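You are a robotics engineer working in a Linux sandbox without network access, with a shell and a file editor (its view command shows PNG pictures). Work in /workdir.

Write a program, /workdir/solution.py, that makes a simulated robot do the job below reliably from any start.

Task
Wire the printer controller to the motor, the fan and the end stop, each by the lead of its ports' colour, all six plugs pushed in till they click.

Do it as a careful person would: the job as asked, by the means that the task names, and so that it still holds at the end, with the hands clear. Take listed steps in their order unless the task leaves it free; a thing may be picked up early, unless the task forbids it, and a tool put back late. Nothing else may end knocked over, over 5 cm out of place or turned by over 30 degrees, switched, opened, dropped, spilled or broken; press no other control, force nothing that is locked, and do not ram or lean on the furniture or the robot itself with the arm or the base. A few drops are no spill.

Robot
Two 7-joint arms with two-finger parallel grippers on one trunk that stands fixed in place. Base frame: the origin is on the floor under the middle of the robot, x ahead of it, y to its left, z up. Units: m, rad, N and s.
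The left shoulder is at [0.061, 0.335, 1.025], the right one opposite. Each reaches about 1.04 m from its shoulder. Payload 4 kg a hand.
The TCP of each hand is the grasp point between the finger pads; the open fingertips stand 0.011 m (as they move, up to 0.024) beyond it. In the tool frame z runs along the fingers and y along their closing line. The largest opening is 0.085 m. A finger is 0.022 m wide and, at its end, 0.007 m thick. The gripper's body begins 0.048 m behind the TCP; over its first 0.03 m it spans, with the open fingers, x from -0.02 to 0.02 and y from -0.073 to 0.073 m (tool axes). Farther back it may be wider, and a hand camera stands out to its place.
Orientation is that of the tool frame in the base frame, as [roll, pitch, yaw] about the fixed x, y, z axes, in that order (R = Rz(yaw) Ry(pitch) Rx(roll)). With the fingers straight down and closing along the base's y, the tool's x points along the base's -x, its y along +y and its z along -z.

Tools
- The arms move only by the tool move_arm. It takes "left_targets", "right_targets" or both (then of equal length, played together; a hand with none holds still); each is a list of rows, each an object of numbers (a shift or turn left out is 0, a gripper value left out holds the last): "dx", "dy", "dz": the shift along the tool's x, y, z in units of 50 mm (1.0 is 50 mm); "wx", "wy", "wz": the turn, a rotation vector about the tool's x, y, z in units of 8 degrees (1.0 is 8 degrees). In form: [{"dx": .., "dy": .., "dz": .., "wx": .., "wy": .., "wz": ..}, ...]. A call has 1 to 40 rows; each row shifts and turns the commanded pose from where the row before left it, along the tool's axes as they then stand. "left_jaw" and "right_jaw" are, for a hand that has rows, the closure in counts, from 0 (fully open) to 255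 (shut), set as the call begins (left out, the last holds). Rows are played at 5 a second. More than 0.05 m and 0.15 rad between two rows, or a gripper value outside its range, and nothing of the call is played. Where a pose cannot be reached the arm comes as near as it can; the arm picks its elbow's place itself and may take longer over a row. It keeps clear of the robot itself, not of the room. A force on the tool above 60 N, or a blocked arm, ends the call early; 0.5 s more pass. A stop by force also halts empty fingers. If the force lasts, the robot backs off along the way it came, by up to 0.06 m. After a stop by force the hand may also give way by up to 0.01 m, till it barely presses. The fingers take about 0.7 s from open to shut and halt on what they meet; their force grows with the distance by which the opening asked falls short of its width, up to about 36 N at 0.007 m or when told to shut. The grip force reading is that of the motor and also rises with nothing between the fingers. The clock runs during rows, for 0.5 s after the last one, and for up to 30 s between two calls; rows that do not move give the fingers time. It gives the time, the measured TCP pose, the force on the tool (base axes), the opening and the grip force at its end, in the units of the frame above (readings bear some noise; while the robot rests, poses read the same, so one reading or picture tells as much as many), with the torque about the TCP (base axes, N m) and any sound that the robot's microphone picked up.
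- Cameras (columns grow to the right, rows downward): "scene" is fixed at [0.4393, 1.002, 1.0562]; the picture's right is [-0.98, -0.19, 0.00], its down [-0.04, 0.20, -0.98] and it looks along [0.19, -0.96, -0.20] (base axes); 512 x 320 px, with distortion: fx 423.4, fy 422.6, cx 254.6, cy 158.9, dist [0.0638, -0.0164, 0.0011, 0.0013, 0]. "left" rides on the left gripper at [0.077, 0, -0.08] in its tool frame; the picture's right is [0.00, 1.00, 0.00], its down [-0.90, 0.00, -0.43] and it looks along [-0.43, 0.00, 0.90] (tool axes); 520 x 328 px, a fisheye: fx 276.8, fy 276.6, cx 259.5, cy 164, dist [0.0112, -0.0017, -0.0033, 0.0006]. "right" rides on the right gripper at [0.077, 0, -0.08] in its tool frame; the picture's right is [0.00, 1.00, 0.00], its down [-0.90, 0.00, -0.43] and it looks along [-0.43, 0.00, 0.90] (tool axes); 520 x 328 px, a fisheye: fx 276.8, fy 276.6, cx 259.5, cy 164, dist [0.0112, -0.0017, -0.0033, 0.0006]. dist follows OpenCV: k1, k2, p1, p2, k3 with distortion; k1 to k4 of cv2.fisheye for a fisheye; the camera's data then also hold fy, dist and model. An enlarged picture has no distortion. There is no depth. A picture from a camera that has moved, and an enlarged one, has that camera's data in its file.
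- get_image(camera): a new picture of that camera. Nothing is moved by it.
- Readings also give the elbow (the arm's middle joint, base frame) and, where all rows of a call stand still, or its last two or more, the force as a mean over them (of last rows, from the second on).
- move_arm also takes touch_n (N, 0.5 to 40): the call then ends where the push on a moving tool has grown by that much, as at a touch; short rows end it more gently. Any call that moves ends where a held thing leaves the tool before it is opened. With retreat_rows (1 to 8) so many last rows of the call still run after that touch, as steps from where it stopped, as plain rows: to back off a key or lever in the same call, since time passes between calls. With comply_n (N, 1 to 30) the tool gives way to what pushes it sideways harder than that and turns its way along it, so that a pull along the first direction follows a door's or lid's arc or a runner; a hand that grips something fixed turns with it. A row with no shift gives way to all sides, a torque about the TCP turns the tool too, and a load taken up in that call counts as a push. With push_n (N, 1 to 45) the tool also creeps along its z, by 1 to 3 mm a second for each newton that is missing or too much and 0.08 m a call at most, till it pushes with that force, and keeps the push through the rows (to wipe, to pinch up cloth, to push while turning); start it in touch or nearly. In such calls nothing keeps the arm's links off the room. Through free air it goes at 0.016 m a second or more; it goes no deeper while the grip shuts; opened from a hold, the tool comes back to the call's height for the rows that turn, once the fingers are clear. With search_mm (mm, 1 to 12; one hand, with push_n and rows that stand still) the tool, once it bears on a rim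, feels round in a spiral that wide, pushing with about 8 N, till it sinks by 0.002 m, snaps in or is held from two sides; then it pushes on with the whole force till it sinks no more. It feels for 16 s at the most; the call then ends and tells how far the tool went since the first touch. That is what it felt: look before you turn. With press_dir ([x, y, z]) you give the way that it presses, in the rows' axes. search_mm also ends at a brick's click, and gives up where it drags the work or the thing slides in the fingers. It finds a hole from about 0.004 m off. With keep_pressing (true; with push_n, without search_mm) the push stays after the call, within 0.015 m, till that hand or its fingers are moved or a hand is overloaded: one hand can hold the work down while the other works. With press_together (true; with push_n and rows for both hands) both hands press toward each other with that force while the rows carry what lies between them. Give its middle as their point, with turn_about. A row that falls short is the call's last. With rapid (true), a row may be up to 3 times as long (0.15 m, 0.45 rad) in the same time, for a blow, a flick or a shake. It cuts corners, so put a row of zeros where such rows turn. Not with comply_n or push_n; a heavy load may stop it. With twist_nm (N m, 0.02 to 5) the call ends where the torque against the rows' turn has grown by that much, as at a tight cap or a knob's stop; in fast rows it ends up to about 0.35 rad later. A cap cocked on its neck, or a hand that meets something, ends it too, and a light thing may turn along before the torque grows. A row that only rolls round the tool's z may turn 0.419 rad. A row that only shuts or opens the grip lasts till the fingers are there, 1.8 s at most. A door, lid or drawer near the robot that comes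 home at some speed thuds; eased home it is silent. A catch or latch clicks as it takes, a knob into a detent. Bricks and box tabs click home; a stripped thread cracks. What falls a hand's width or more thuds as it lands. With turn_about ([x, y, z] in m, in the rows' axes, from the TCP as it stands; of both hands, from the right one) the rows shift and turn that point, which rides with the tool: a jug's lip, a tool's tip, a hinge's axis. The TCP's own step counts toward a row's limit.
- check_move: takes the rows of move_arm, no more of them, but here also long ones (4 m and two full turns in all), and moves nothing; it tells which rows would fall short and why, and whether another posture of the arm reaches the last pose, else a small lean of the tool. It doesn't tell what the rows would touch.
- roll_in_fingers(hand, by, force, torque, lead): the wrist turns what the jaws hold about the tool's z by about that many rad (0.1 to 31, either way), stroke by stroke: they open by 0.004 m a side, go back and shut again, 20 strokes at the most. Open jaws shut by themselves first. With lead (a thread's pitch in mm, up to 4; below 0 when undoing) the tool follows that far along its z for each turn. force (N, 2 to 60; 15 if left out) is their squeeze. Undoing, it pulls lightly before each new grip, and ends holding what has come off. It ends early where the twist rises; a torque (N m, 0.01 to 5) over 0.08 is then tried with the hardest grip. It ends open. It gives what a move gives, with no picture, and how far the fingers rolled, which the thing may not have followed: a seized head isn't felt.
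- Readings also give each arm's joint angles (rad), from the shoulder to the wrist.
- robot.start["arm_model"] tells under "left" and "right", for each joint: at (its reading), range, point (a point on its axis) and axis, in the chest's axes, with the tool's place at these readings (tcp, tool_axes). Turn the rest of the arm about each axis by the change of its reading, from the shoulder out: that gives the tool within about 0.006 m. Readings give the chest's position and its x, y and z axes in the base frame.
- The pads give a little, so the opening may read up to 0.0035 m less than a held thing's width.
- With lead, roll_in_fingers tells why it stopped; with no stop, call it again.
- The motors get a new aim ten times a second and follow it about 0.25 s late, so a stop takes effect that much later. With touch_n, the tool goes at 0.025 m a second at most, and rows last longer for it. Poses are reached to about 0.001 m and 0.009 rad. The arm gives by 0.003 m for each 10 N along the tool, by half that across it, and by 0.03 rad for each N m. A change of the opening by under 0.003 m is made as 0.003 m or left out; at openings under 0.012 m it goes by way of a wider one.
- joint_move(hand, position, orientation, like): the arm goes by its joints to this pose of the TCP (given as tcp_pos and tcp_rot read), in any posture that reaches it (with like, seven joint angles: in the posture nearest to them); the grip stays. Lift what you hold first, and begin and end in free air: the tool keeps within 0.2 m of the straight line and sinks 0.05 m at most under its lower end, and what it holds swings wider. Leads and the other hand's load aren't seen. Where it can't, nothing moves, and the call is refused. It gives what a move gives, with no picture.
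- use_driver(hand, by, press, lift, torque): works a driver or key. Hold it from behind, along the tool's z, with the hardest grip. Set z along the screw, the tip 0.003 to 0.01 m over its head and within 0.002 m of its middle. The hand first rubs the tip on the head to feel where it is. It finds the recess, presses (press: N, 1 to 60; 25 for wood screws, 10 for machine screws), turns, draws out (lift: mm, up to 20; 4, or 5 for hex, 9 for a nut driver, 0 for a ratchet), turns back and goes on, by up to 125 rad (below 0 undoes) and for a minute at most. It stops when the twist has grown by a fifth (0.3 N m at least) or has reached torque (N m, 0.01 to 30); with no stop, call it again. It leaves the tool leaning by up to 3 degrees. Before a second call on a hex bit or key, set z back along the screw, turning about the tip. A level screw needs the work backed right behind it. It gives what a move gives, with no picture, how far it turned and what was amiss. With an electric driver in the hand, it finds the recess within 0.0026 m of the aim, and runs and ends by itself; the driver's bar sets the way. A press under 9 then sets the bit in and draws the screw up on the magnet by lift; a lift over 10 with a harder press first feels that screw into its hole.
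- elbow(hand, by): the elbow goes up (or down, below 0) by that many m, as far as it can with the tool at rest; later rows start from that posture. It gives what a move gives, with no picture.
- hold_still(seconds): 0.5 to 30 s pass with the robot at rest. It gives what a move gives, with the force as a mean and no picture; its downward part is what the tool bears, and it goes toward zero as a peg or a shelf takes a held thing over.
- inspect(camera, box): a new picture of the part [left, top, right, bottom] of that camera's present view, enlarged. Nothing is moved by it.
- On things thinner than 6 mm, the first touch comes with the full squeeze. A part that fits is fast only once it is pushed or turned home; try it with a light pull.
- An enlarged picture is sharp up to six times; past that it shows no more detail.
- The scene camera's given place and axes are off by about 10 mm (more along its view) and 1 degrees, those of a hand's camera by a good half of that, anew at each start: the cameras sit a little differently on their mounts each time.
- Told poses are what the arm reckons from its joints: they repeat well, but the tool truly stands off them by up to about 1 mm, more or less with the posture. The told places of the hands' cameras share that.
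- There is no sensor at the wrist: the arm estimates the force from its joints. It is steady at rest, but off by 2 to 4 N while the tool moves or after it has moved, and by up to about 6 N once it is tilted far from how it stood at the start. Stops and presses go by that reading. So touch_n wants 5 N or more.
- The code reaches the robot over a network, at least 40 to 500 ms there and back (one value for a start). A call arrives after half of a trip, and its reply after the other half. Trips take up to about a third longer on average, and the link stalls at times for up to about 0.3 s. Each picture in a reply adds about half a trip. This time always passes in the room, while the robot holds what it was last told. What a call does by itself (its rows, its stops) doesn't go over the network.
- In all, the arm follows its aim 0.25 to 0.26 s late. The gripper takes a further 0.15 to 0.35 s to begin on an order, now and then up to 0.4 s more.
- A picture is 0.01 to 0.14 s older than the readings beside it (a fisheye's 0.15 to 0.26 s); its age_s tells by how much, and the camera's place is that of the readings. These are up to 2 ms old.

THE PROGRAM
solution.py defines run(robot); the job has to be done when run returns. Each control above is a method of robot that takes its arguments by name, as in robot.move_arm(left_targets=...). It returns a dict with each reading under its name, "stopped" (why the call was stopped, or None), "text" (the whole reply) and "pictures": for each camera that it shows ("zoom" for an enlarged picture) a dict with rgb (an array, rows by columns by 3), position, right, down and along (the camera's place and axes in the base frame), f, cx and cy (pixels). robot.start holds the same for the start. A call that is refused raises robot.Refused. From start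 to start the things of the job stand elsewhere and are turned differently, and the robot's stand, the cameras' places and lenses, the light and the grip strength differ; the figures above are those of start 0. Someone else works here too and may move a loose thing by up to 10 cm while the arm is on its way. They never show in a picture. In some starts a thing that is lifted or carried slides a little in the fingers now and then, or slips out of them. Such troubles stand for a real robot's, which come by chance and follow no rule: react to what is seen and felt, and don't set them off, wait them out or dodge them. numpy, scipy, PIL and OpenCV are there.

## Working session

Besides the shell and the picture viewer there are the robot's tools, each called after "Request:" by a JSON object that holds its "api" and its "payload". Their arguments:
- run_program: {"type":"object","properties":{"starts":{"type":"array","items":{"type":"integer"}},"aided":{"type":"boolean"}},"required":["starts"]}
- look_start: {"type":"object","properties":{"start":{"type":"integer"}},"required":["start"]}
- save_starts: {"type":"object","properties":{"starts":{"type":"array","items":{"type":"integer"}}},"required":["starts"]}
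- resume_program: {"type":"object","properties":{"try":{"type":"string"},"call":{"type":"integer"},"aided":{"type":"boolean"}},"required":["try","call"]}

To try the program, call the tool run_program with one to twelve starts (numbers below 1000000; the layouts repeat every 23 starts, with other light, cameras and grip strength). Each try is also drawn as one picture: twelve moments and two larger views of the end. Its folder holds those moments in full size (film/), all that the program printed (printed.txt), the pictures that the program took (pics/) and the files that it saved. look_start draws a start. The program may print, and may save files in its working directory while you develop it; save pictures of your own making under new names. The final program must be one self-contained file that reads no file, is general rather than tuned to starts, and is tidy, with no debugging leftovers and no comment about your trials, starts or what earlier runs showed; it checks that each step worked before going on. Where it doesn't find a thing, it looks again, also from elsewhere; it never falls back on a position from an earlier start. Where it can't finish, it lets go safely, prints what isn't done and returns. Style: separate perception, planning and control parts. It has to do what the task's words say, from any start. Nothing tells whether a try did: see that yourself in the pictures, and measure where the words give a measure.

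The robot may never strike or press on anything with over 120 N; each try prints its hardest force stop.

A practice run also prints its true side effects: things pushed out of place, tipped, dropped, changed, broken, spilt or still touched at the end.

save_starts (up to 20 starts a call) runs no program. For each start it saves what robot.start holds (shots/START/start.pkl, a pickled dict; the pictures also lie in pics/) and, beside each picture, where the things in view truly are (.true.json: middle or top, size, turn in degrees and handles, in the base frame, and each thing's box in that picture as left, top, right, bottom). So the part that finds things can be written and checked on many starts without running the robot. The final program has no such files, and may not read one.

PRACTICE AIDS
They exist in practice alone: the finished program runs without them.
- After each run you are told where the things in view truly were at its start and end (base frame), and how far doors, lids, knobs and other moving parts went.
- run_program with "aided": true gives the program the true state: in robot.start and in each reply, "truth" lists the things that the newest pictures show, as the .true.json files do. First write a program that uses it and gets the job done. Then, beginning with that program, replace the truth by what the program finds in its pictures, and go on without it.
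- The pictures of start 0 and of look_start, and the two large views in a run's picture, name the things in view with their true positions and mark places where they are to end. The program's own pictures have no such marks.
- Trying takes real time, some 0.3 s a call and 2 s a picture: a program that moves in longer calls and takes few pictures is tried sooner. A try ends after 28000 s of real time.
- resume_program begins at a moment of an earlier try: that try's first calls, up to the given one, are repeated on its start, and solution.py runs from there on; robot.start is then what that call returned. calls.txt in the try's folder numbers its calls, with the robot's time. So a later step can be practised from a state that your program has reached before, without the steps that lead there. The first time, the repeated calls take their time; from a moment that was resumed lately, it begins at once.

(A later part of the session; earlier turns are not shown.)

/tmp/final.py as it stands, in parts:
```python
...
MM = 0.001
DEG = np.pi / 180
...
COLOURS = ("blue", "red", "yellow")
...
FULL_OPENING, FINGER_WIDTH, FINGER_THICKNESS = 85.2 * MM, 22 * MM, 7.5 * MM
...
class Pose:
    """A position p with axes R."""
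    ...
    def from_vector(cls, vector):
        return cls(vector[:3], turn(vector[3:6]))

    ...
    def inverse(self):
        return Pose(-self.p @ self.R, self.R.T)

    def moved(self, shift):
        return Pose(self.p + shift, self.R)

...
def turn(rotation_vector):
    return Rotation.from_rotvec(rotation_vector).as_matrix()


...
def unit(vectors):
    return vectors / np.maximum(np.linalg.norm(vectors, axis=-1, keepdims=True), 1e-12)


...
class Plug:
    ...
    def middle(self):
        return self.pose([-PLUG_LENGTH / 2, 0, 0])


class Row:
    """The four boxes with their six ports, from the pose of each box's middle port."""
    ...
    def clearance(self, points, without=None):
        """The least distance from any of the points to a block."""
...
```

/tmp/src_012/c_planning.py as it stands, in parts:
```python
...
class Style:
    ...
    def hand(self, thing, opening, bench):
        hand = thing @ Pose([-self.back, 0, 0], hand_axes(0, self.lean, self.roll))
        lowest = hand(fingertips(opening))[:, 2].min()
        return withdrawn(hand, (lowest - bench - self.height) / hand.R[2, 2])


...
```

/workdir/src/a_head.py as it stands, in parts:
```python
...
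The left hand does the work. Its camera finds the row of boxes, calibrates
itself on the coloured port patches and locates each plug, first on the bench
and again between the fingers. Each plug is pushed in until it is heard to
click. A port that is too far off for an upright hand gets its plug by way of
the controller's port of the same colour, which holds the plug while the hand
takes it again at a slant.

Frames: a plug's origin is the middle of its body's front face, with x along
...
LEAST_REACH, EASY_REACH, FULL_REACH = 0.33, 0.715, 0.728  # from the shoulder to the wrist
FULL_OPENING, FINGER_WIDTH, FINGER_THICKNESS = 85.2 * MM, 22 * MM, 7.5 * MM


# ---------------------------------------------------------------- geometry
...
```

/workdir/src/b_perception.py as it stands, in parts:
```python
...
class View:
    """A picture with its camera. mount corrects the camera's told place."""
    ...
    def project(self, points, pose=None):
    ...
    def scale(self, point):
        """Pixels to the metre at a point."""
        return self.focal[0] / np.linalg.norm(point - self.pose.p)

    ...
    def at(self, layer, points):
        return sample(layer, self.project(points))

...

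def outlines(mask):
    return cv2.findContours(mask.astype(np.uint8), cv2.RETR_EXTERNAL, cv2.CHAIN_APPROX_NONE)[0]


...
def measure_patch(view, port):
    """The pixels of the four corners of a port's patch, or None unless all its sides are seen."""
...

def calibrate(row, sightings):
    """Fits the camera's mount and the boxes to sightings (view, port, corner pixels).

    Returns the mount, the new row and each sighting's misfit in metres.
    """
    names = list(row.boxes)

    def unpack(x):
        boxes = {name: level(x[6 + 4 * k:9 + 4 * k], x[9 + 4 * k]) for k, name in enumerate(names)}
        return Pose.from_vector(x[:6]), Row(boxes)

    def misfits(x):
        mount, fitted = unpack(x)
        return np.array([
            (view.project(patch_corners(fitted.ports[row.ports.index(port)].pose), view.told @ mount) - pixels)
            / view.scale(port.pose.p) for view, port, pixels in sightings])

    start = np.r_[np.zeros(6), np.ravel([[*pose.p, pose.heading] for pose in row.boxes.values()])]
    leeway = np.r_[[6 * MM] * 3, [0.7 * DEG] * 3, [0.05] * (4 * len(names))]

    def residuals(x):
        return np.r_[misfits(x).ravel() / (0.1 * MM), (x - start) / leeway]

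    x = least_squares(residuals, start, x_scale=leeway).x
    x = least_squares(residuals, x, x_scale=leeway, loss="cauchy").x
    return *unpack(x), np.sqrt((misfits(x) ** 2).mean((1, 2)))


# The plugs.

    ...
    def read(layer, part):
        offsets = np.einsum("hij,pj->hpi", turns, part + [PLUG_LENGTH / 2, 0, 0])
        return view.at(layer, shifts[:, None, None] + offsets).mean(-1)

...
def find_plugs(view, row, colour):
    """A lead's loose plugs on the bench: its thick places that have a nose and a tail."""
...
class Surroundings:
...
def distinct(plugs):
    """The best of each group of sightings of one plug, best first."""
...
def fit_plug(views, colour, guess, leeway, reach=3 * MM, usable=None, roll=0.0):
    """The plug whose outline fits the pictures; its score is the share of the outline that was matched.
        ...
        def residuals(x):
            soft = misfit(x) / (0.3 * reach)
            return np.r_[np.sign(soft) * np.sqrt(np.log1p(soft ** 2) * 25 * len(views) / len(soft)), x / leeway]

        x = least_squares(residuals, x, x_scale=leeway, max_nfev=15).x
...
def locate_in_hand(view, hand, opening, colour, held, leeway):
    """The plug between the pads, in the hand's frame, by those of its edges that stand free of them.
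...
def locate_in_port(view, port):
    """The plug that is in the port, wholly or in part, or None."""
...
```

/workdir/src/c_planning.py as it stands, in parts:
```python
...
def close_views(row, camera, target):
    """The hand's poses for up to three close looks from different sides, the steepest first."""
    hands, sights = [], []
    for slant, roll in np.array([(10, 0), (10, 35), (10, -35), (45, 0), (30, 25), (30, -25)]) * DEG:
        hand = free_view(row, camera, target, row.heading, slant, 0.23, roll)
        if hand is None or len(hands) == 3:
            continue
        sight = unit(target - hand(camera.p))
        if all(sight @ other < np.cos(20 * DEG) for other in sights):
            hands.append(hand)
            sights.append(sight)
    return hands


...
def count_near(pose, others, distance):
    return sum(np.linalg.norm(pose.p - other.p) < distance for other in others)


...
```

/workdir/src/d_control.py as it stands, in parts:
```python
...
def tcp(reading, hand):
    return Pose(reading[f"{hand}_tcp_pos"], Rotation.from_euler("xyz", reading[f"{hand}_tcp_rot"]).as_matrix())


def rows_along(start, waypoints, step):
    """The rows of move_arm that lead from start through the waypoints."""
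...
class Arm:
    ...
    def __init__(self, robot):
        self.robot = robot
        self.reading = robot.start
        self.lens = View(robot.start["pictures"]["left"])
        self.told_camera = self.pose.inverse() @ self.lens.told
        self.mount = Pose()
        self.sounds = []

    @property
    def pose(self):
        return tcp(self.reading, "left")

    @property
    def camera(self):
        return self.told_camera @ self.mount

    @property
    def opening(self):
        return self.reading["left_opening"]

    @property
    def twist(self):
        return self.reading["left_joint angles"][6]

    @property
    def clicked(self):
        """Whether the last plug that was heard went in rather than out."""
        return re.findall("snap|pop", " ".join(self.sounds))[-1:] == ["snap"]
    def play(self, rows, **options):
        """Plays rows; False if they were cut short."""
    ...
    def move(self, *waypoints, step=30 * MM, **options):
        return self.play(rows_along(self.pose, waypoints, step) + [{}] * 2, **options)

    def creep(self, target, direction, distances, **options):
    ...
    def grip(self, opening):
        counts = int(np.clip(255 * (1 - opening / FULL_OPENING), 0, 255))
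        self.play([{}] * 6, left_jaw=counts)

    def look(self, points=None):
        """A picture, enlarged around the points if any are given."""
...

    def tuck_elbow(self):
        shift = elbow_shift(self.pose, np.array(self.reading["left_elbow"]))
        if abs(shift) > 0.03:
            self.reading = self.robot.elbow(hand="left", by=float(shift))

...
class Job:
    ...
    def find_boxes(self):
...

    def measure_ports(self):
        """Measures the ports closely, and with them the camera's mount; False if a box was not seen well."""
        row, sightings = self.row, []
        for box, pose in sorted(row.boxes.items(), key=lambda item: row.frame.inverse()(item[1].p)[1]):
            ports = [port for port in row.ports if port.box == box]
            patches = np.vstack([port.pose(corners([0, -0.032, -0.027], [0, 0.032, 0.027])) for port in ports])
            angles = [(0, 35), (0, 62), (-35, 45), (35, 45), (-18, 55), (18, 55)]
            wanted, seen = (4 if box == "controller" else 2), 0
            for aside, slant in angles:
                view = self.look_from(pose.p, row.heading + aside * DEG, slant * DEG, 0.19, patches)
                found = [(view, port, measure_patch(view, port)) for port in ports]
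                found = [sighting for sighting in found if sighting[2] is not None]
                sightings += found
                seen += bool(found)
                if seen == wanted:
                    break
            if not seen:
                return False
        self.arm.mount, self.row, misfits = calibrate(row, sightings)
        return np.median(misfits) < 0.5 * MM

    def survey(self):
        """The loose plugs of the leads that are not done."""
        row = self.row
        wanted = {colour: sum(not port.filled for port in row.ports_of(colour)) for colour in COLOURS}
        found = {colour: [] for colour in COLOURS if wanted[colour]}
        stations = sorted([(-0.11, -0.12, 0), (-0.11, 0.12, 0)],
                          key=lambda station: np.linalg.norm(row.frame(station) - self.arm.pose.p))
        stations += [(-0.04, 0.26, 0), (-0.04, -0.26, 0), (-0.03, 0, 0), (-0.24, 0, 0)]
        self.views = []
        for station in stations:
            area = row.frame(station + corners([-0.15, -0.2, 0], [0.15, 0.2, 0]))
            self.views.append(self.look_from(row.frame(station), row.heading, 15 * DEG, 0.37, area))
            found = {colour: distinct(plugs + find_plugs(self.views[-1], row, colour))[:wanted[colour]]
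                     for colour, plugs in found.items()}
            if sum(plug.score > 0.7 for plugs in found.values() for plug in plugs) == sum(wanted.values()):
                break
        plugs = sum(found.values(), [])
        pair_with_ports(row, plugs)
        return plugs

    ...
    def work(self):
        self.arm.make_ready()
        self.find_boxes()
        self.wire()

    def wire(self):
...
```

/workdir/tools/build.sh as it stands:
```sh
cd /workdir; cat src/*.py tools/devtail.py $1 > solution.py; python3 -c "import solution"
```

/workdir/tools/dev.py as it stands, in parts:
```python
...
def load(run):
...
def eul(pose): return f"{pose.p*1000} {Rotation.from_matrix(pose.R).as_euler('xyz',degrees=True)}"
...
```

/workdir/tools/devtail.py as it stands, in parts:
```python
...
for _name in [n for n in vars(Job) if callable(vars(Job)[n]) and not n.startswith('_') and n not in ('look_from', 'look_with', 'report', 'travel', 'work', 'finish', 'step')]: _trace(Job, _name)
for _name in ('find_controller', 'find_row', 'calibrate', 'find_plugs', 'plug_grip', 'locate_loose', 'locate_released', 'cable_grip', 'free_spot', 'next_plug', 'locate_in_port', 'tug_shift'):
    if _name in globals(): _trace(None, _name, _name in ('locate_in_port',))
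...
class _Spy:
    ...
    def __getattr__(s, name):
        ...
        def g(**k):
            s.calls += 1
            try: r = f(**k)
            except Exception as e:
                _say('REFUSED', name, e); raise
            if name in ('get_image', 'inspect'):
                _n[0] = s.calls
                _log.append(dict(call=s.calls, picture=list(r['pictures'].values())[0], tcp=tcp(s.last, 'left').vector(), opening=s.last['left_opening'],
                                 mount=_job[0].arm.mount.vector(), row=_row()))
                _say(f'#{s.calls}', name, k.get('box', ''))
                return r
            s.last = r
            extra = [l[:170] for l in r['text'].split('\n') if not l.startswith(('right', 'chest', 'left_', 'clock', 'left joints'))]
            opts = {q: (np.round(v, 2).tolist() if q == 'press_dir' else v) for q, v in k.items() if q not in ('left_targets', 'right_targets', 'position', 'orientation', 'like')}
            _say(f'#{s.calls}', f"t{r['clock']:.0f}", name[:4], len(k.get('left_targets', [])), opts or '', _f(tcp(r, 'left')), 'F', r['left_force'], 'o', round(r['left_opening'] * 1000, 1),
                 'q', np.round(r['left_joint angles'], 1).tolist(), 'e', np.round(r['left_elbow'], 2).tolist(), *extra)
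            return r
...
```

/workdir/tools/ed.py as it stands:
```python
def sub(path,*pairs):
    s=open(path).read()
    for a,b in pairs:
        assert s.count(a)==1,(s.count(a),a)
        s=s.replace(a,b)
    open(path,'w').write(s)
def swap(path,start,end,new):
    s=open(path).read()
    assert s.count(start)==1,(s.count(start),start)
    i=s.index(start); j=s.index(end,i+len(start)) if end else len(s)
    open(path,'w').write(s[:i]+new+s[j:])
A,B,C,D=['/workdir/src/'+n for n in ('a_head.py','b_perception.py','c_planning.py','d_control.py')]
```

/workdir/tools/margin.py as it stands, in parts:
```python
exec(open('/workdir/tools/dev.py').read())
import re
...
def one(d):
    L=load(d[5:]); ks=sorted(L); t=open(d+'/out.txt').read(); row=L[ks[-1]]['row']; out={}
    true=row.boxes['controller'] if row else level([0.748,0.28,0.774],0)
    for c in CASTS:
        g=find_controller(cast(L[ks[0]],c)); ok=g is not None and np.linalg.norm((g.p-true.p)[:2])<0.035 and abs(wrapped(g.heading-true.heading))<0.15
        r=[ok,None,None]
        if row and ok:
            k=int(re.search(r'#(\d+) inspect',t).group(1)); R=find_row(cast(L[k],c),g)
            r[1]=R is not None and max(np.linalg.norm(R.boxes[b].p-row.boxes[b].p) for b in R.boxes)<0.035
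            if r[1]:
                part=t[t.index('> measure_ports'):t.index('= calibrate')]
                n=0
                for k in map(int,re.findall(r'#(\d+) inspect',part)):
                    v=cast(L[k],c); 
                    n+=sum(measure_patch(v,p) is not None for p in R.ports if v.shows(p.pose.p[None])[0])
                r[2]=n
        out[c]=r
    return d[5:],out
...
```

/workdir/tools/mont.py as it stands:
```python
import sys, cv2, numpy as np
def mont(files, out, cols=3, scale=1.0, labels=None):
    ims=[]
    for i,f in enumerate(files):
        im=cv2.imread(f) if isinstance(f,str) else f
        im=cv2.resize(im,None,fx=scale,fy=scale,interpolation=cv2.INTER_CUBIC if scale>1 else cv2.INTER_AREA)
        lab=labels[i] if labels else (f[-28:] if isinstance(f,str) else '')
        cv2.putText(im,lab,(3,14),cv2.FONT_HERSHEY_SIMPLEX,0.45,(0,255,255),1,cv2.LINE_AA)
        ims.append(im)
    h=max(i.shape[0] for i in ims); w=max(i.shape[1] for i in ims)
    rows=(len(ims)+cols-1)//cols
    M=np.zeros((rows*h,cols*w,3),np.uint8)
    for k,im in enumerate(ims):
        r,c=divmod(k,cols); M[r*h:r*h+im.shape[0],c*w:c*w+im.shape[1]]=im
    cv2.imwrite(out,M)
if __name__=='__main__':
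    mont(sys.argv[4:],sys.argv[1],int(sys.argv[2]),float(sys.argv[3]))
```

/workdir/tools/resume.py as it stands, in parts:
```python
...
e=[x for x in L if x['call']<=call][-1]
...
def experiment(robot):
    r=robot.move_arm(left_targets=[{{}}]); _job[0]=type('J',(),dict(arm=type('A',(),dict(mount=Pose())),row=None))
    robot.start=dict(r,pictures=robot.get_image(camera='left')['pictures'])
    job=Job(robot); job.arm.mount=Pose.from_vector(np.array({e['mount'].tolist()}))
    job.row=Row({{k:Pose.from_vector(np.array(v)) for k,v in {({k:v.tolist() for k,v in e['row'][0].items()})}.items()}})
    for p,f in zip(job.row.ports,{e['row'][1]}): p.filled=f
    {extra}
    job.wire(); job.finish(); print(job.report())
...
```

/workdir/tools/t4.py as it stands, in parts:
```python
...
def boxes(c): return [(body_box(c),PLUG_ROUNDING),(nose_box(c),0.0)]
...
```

View /workdir/view/a.png

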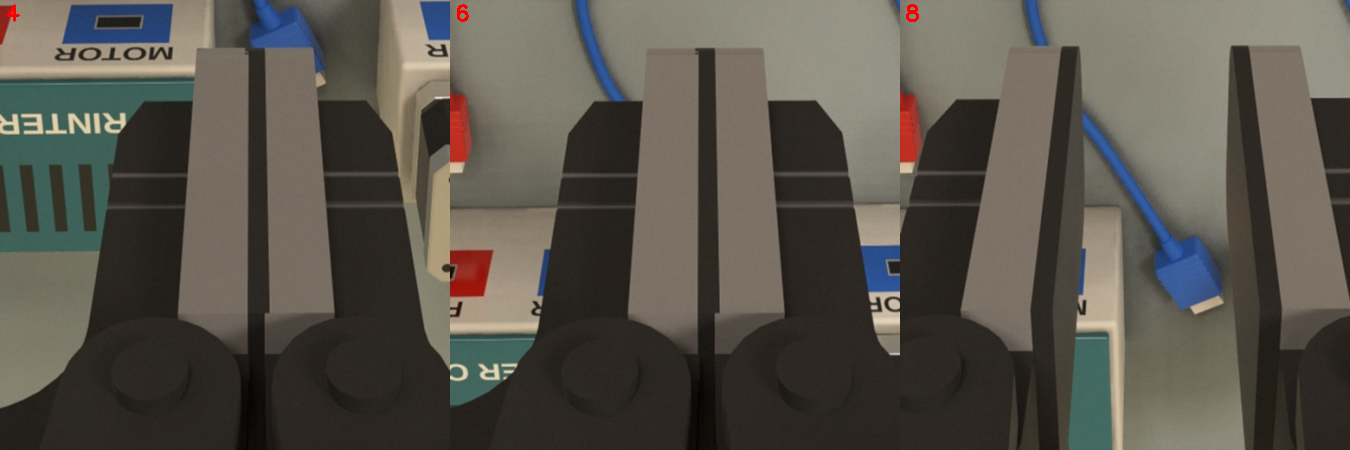

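```bash
cd /workdir && python3 - <<'E'
exec(open('/workdir/tools/ed.py').read())
sub(A,('''FULL_OPENING, FINGER_WIDTH, FINGER_THICKNESS = 85.2 * MM, 22 * MM, 7.5 * MM
''','''FULL_OPENING, FINGER_WIDTH, FINGER_THICKNESS = 85.2 * MM, 22 * MM, 7.5 * MM
SEAM = np.array([[FINGER_WIDTH / 2, 0, 0], [FINGER_WIDTH / 2, 0, 12 * MM]])  # between the shut fingers
'''),
('''itself on the coloured port patches and locates each plug, first on the bench
and again between the fingers. Each plug is pushed in until it is heard to
click. A port that is too far off for an upright hand gets its plug by way of
the controller's port of the same colour, which holds the plug while the hand
takes it again at a slant.
''','''itself on the port patches and the fingers, and locates each plug, first on the
bench and again between the fingers. Each plug is pushed in until it is heard to
click. A port that is too far off for an upright hand gets its plug by way of
the controller's port of the same colour, which holds the plug while the hand
takes it again at a slant.
'''))
swap(B,'def calibrate(row, sightings):','    names = list(row.boxes)','''def find_seam(view, hand):
    """The pixel of a point on the dark seam between the shut fingers, or None."""
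    shifts = np.outer(np.arange(-150, 151) * 0.1 * MM, [0, 1, 0])
    lines = hand(np.linspace(*SEAM, 12) + shifts[:, None])
    shade = gaussian_filter1d(view.at(view.brightness, lines).mean(1), 5)
    contrast = np.minimum(shade[:-60], shade[60:]) / (shade[30:-30] + 1)
    return view.project(lines[30 + contrast.argmax()].mean(0)) if contrast.max() > 1.4 else None


def calibrate(row, sightings, seams):
    """Fits the camera's mount and the boxes to sightings (view, port, corner pixels) and seams (view, hand, pixel).

    Returns the mount, the new row and each sighting's misfit in metres.
    """
''')
sub(B,('''    start = np.r_[np.zeros(6), np.ravel(''','''    def off_seam(x, view, hand, pixel):
        first, last = view.project(hand(SEAM), view.told @ Pose.from_vector(x[:6]))
        return np.linalg.det([unit(last - first), pixel - first]) / view.scale(hand.p)

    start = np.r_[np.zeros(6), np.ravel('''),
('''        return np.r_[misfits(x).ravel() / (0.1 * MM), (x - start) / leeway]
''','''        return np.r_[misfits(x).ravel() / (0.1 * MM), [off_seam(x, *seam) / (0.02 * MM) for seam in seams],
                     (x - start) / leeway]
'''))
sub(D,('''        row, sightings = self.row, []
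''','''        row, sightings = self.row, []
        seams = self.look_at_fingers()
'''),
('calibrate(row, sightings)','calibrate(row, sightings, seams)'),
('''    def measure_ports(self):''','''    def look_at_fingers(self):
        """A list with the sighting of the seam between the shut fingers; empty if that is not seen."""
        arm = self.arm
        arm.grip(0)
        view = arm.look(arm.pose(SEAM))
        pixel = find_seam(view, arm.pose)
        return [] if pixel is None else [(view, arm.pose, pixel)]

    def measure_ports(self):'''),
('''            found = {colour: distinct(plugs + find_plugs(self.views[-1], row, colour))[:wanted[colour]]
                     for colour, plugs in found.items()}
            if sum(plug.score > 0.7 for plugs in found.values() for plug in plugs) == sum(wanted.values()):
''','''            for colour in found:
                new = find_plugs(self.views[-1], row, colour)
                for plug in new:
                    plug.score -= 0.1 * count_near(plug.pose, self.unclear, 20 * MM)
                found[colour] = distinct(found[colour] + new)[:wanted[colour]]
            sure = 0.7 if len(self.views) > 1 else 0.85
            if sum(plug.score > sure for plugs in found.values() for plug in plugs) == sum(wanted.values()):
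'''))
sub(C,('''        sight = unit(target - hand(camera.p))
        if all(sight @ other < np.cos(20 * DEG) for other in sights):
''','''        sight = unit(target - hand(camera.p))
        open_to_view = row.clearance(target - np.outer(np.arange(15, 150, 3) * MM, sight)) > 4 * MM
        if not hands or open_to_view and all(sight @ other < np.cos(20 * DEG) for other in sights):
'''))
E
cat > /tmp/t.py <<'E'
exec(open('/workdir/tools/dev.py').read())
import re
Ls=load('031_start1012'); e=Ls[6]; v=View(e['picture']); px=find_seam(v,e['hand']); print(px)
d='runs/030_start1012'; L=load(d[5:]); t=open(d+'/out.txt').read()
part=t[t.index('> measure_ports'):t.index('= calibrate')]; ks=list(map(int,re.findall(r'#(\d+) inspect',part))); row=L[ks[0]]['row']
S=[]
for k in ks:
    w=L[k]['view']; box=min(row.boxes,key=lambda b:np.linalg.norm(w.project(row.boxes[b].p)-w.size/2))
    S+=[(w,p,m) for p in row.ports if p.box==box and (m:=measure_patch(w,p)) is not None]
for seams in ([],[(v,e['hand'],px)]):
    mount,R,mis=calibrate(row,S,seams); print(eul(mount),[ (b,(p.p*1000).round(1)) for b,p in R.boxes.items()],(mis*1000).round(2))
    for k in (91,):
        k=int(re.search(r'look_in_hand\(.*\n\s*#(\d+)',t).group(1)); x=L[k]
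        print(eul(locate_in_hand(View(x['picture'],mount),x['hand'],x['opening'],'blue',Pose([-.0165,0,.025],turn([0,0,0])@Rotation.from_euler('xyz',[180,-12,180],degrees=True).as_matrix()),(3,1,.02,.02,.02,.02)).pose))
E
python3 /tmp/t.py
```

```text
[297.53 163.61]
[ 2.35 -2.01  0.89] [-0.22 -0.14  0.09] [('controller', array([747.1, 281.1, 772.3])), ('motor', array([746.3, 441. , 772.9])), ('fan', array([746.3, 140.9, 773. ])), ('end stop', array([746. ,  66.1, 773.3]))] [0.09 0.25 0.06 0.1  0.18 0.1  0.1  0.24 0.2  0.22 0.09 0.08 0.19 0.12 0.07 0.08 0.08 0.17]
[-15.28   1.68  24.74] [180. -12. 180.]
[ 2.29 -2.01  0.89] [-0.22 -0.13  0.09] [('controller', array([747.1, 281.1, 772.3])), ('motor', array([746.3, 441. , 772.9])), ('fan', array([746.3, 140.9, 773. ])), ('end stop', array([746. ,  66.1, 773.3]))] [0.09 0.26 0.06 0.1  0.17 0.1  0.09 0.24 0.2  0.22 0.09 0.08 0.19 0.12 0.07 0.08 0.08 0.17]
[-15.28   1.66  24.74] [180. -12. 180.]
```

```bash
cd /workdir && python3 - <<'E'
exec(open('/workdir/tools/ed.py').read())
swap(B,'''    def residuals(x):
        return np.r_[misfits(x).ravel()''','''    return *unpack(x), np.sqrt''','''    def residuals(x, loss):
        return np.r_[loss(misfits(x).ravel() / (0.1 * MM)), [off_seam(x, *seam) / (0.02 * MM) for seam in seams],
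                     (x - start) / leeway]

    x = start
    for loss in (np.positive, damped):
        x = least_squares(residuals, x, x_scale=leeway, args=[loss]).x
''')
sub(B,('''def outlines(mask):''','''def damped(residuals):
    """Residuals whose squares grow only slowly beyond 1, so that a fit is not led by its outliers."""
    return np.sign(residuals) * np.sqrt(np.log1p(residuals ** 2))


def outlines(mask):'''),
('''            return np.r_[np.sign(soft) * np.sqrt(np.log1p(soft ** 2) * 25 * len(views) / len(soft)), x / leeway]
''','''            return np.r_[damped(soft) * np.sqrt(25 * len(views) / len(soft)), x / leeway]
'''))
E
time python3 /tmp/t.py
```

```text
[297.53 163.61]
[ 2.35 -2.01  0.89] [-0.22 -0.14  0.09] [('controller', array([747.1, 281.1, 772.3])), ('motor', array([746.3, 441. , 772.9])), ('fan', array([746.3, 140.9, 773. ])), ('end stop', array([746. ,  66.1, 773.3]))] [0.09 0.25 0.06 0.1  0.18 0.1  0.1  0.24 0.2  0.22 0.09 0.08 0.19 0.12 0.07 0.08 0.08 0.17]
[-15.28   1.68  24.74] [180. -12. 180.]
[-3.   -1.82  0.6 ] [-0.16  1.49 -0.  ] [('controller', array([747.1, 281.1, 772.1])), ('motor', array([746.2, 441.4, 772.8])), ('fan', array([746.2, 141.2, 773. ])), ('end stop', array([745.9,  65.7, 773.2]))] [0.67 0.11 0.17 0.35 0.43 0.13 0.15 0.11 0.23 0.21 0.13 0.14 0.4  0.48 0.14 0.35 0.16 0.51]
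[-15.51   0.35  24.79] [-180.  -12. -180.]
real	0m3.236s
user	0m3.096s
sys	0m0.331s
```

```bash
cd /workdir && python3 - <<'E'
exec(open('/workdir/tools/ed.py').read())
old=open('/tmp/src_028/b_perception.py').read()
cal=old[old.index('def calibrate('):old.index('# The plugs.')]
swap(B,'def find_seam(view, hand):','# The plugs.',cal+'''def find_seam(view, hand):
    """How far the dark seam between the shut fingers lies along the hand's y, or None."""
    shifts = np.outer(np.arange(-90, 91) * 0.1 * MM, [0, 1, 0])
    shade = gaussian_filter1d(view.at(view.brightness, hand(np.linspace(*SEAM, 12) + shifts[:, None])).mean(1), 5)
    contrast = np.minimum(shade[:-60], shade[60:]) / (shade[30:-30] + 1)
    return shifts[30 + contrast.argmax(), 1] if contrast.max() > 1.4 else None


''')
swap(B,'def damped(residuals):','def outlines(mask):','')
sub(B,('''            return np.r_[damped(soft) * np.sqrt(25 * len(views) / len(soft)), x / leeway]
''','''            return np.r_[np.sign(soft) * np.sqrt(np.log1p(soft ** 2) * 25 * len(views) / len(soft)), x / leeway]
'''))
swap(D,'    def look_at_fingers(self):','    def measure_ports(self):','')
sub(D,('''        seams = self.look_at_fingers()
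''',''),('calibrate(row, sightings, seams)','calibrate(row, sightings)'),
('''        self.told_camera = self.pose.inverse() @ self.lens.told
        self.mount = Pose()
''','''        self.told_camera = self.told.inverse() @ self.lens.told
        self.mount = Pose()  # the camera, from its told place
        self.middle = Pose()  # the middle between the fingers, from the told TCP
'''),
('''    @property
    def pose(self):
        return tcp(self.reading, "left")

    @property
    def camera(self):
        return self.told_camera @ self.mount
''','''    @property
    def told(self):
        return tcp(self.reading, "left")

    @property
    def pose(self):
        return self.told @ self.middle

    @property
    def camera(self):
        return self.middle.inverse() @ self.told_camera @ self.mount
'''),
('''        return self.play(rows_along(self.pose, waypoints, step) + [{}] * 2, **options)
''','''        waypoints = [waypoint @ self.middle.inverse() for waypoint in waypoints]
        return self.play(rows_along(self.told, waypoints, step) + [{}] * 2, **options)
'''),
('''    def tuck_elbow(self):''','''    def find_middle(self):
        """Shuts the empty fingers and sees where they meet."""
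        self.grip(0)
        aside = find_seam(self.look(self.pose(SEAM)), self.pose)
        if aside is not None:
            self.middle = self.middle.moved([0, aside, 0])

    def tuck_elbow(self):'''),
('''        self.find_boxes()
''','''        self.find_boxes()
        self.arm.find_middle()
'''))
E
python3 - <<'E'
exec(open('/workdir/tools/dev.py').read())
L=load('031_start1012')
for k in (4,6): print(find_seam(L[k]['view'],L[k]['hand']))
E
sed -i "s/^for _name in ('find_controller',/for _name in ('find_seam', 'find_controller',/; s/tcp=tcp(s.last, 'left').vector()/tcp=(tcp(s.last, 'left') @ getattr(_job[0].arm, 'middle', Pose())).vector(), middle=getattr(_job[0].arm, 'middle', Pose()).p/" tools/devtail.py
python3 - <<'E'
s=open('/workdir/tools/resume.py').read()
s=s.replace("    job.row=Row(","    job.arm.middle=Pose({e.get('middle',[0,0,0]).__repr__().replace('array','np.array')})\n    job.row=Row(")
open('/workdir/tools/resume.py','w').write(s)
E
diff /tmp/src_028/d_control.py src/d_control.py | head -120
```

```text
0.0019000000000000002
0.0022
4c4
< PRESS_FORCES, RESTING_FORCE = (29, 36, 44), 4
---
> PRESS_FORCES, FEELING_FORCE, RESTING_FORCE = (29, 36, 44), 12, 4
36,37c36,38
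<         self.told_camera = self.pose.inverse() @ self.lens.told
<         self.mount = Pose()
---
>         self.told_camera = self.told.inverse() @ self.lens.told
>         self.mount = Pose()  # the camera, from its told place
>         self.middle = Pose()  # the middle between the fingers, from the told TCP
41c42
<     def pose(self):
---
>     def told(self):
44a46,49
>     def pose(self):
>         return self.told @ self.middle
> 
>     @property
46c51
<         return self.told_camera @ self.mount
---
>         return self.middle.inverse() @ self.told_camera @ self.mount
71c76,77
<         return self.play(rows_along(self.pose, waypoints, step) + [{}] * 2, **options)
---
>         waypoints = [waypoint @ self.middle.inverse() for waypoint in waypoints]
>         return self.play(rows_along(self.told, waypoints, step) + [{}] * 2, **options)
94a101,107
>     def find_middle(self):
>         """Shuts the empty fingers and sees where they meet."""
>         self.grip(0)
>         aside = find_seam(self.look(self.pose(SEAM)), self.pose)
>         if aside is not None:
>             self.middle = self.middle.moved([0, aside, 0])
> 
127c140
<         """Changes to the wrist's other posture, with the hand almost in line with the forearm so that it swings little."""
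---
>         """Changes to the wrist's other posture, with the hand almost in line with the forearm, so it swings little."""
224,225c237,239
<         stations = [(-0.11, -0.12, 0), (-0.11, 0.12, 0), (-0.04, 0.26, 0), (-0.04, -0.26, 0), (-0.03, 0, 0), (-0.24, 0, 0)]
<         stations[:2] = sorted(stations[:2], key=lambda station: np.linalg.norm(row.frame(station) - self.arm.pose.p))
---
>         stations = sorted([(-0.11, -0.12, 0), (-0.11, 0.12, 0)],
>                           key=lambda station: np.linalg.norm(row.frame(station) - self.arm.pose.p))
>         stations += [(-0.04, 0.26, 0), (-0.04, -0.26, 0), (-0.03, 0, 0), (-0.24, 0, 0)]
230,232c244,250
<             found = {colour: distinct(plugs + find_plugs(self.views[-1], row, colour))[:wanted[colour]]
<                      for colour, plugs in found.items()}
<             if sum(plug.score > 0.7 for plugs in found.values() for plug in plugs) == sum(wanted.values()):
---
>             for colour in found:
>                 new = find_plugs(self.views[-1], row, colour)
>                 for plug in new:
>                     plug.score -= 0.1 * count_near(plug.pose, self.unclear, 20 * MM)
>                 found[colour] = distinct(found[colour] + new)[:wanted[colour]]
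>             sure = 0.7 if len(self.views) > 1 else 0.85
>             if sum(plug.score > sure for plugs in found.values() for plug in plugs) == sum(wanted.values()):
407c425
<             arm.press(axis, PRESS_FORCES[0], search_mm=4)
---
>             arm.press(axis, FEELING_FORCE, search_mm=4)
537a556
>         self.arm.find_middle()
```

```bash
cd /workdir && cat > tools/margin2.py <<'E'
exec(open('/workdir/tools/dev.py').read())
import re,collections
from multiprocessing import Pool
CASTS={'none':([1,1,1],0),'warm':([1.08,1,.92],0),'cool':([.92,1,1.08],0),'green':([.95,1.03,.95],0),'pink':([1.04,.96,1.04],0),'dark':([.7,.7,.7],0),'light':([1.3,1.3,1.3],0),'sheen':([.9,.9,.9],[16,14,11])}
def cast(e,c):
    p=dict(e['picture']); g,o=CASTS[c]; p['rgb']=np.clip(p['rgb']*np.array(g)+o,0,255)
    return View(p,Pose.from_vector(e['mount']))
def pose(p,a): return Pose(np.array(p.split(),float)*MM,Rotation.from_euler('xyz',np.array(a.split(),float),degrees=True).as_matrix())
def one(d):
    L=load(d[5:]); t=open(d+'/out.txt').read(); out=[]
    for m in re.finditer(r'> look_in_hand\( \[(.*?)\] \)\n\s*#(\d+) inspect.*\n\s*< look_in_hand Plug\((\w+) <\[(.*?)\] \[(.*?)\]> s=([\d.]+)',t):
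        lee=tuple(float(x) for x in m.group(1).split(',')); e=L[int(m.group(2))]; held=pose(m.group(4),m.group(5))
        if float(m.group(6))<0.8 or lee[2]<1: continue
        for c in CASTS:
            r=locate_in_hand(cast(e,c),e['hand'],e['opening'],m.group(3),held,lee); out.append(('hand',m.group(3),c,r.score,np.linalg.norm(r.pose.p-held.p)/MM))
    for m in list(re.finditer(r'locate_in_port\(V(\d+) ([\w ]+)/(\w+) \) -> Plug\(\w+ <\[(.*?)\] \[(.*?)\]> s=([\d.]+)',t))[-6:]:
        e=L[int(m.group(1))]; port=next(p for p in e['row'].ports if p.box==m.group(2) and p.colour==m.group(3)); ref=pose(m.group(4),m.group(5))
        for c in CASTS:
            r=locate_in_port(cast(e,c),port); out.append(('port',m.group(3),c,r.score if r else 0,np.linalg.norm(r.pose.p-ref.p)/MM if r else 9))
    for m in re.finditer(r'#(\d+) inspect.*\n(?:.*find_plugs.*\n)\s*= locate_loose\(\) -> Plug\((\w+) <\[(.*?)\] \[(.*?)\]> s=([\d.]+)',t):
        e=L[int(m.group(1))]; ref=Plug(m.group(2),pose(m.group(3),m.group(4)))
        if float(m.group(5))<0.85 or ref.pose.R[2,2]<0.9999: continue
        for c in CASTS:
            v=cast(e,c); ps=find_plugs(v,e['row'],ref.colour)
            r=min(ps,key=lambda p:np.linalg.norm(p.middle-ref.middle)) if ps else None
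            out.append(('rough',ref.colour,c,r.score if r else 0,np.linalg.norm(r.pose.p-ref.pose.p)/MM/5 if r else 9))
            if r:
                f=fit_plug([v],r.colour,r.pose,(3,3,.02,.02,.02,8)); out.append(('flat',ref.colour,c,f.score,np.linalg.norm(f.pose.p-ref.pose.p)/MM))
    return out
ds=[d for d in sorted(glob.glob('runs/030_start*')) if '1018' not in d]
T=collections.defaultdict(list)
with Pool(3) as P:
    for o in P.map(one,ds):
        for kind,col,c,s,e in o: T[kind,col,c].append((s,e))
for kind in ('rough','flat','hand','port'):
    for col in COLOURS:
        print(f'{kind:5} {col:6}',len(T[kind,col,'none']),' '.join(f"{c} {np.min(T[kind,col,c],0)[0]:.2f}/{np.max(T[kind,col,c],0)[1]:.1f}" for c in CASTS))
E
sh tools/build.sh; (python3 tools/margin2.py > /tmp/margin2.txt 2>&1 &); sleep 5; echo ok
```

```text
ok
```

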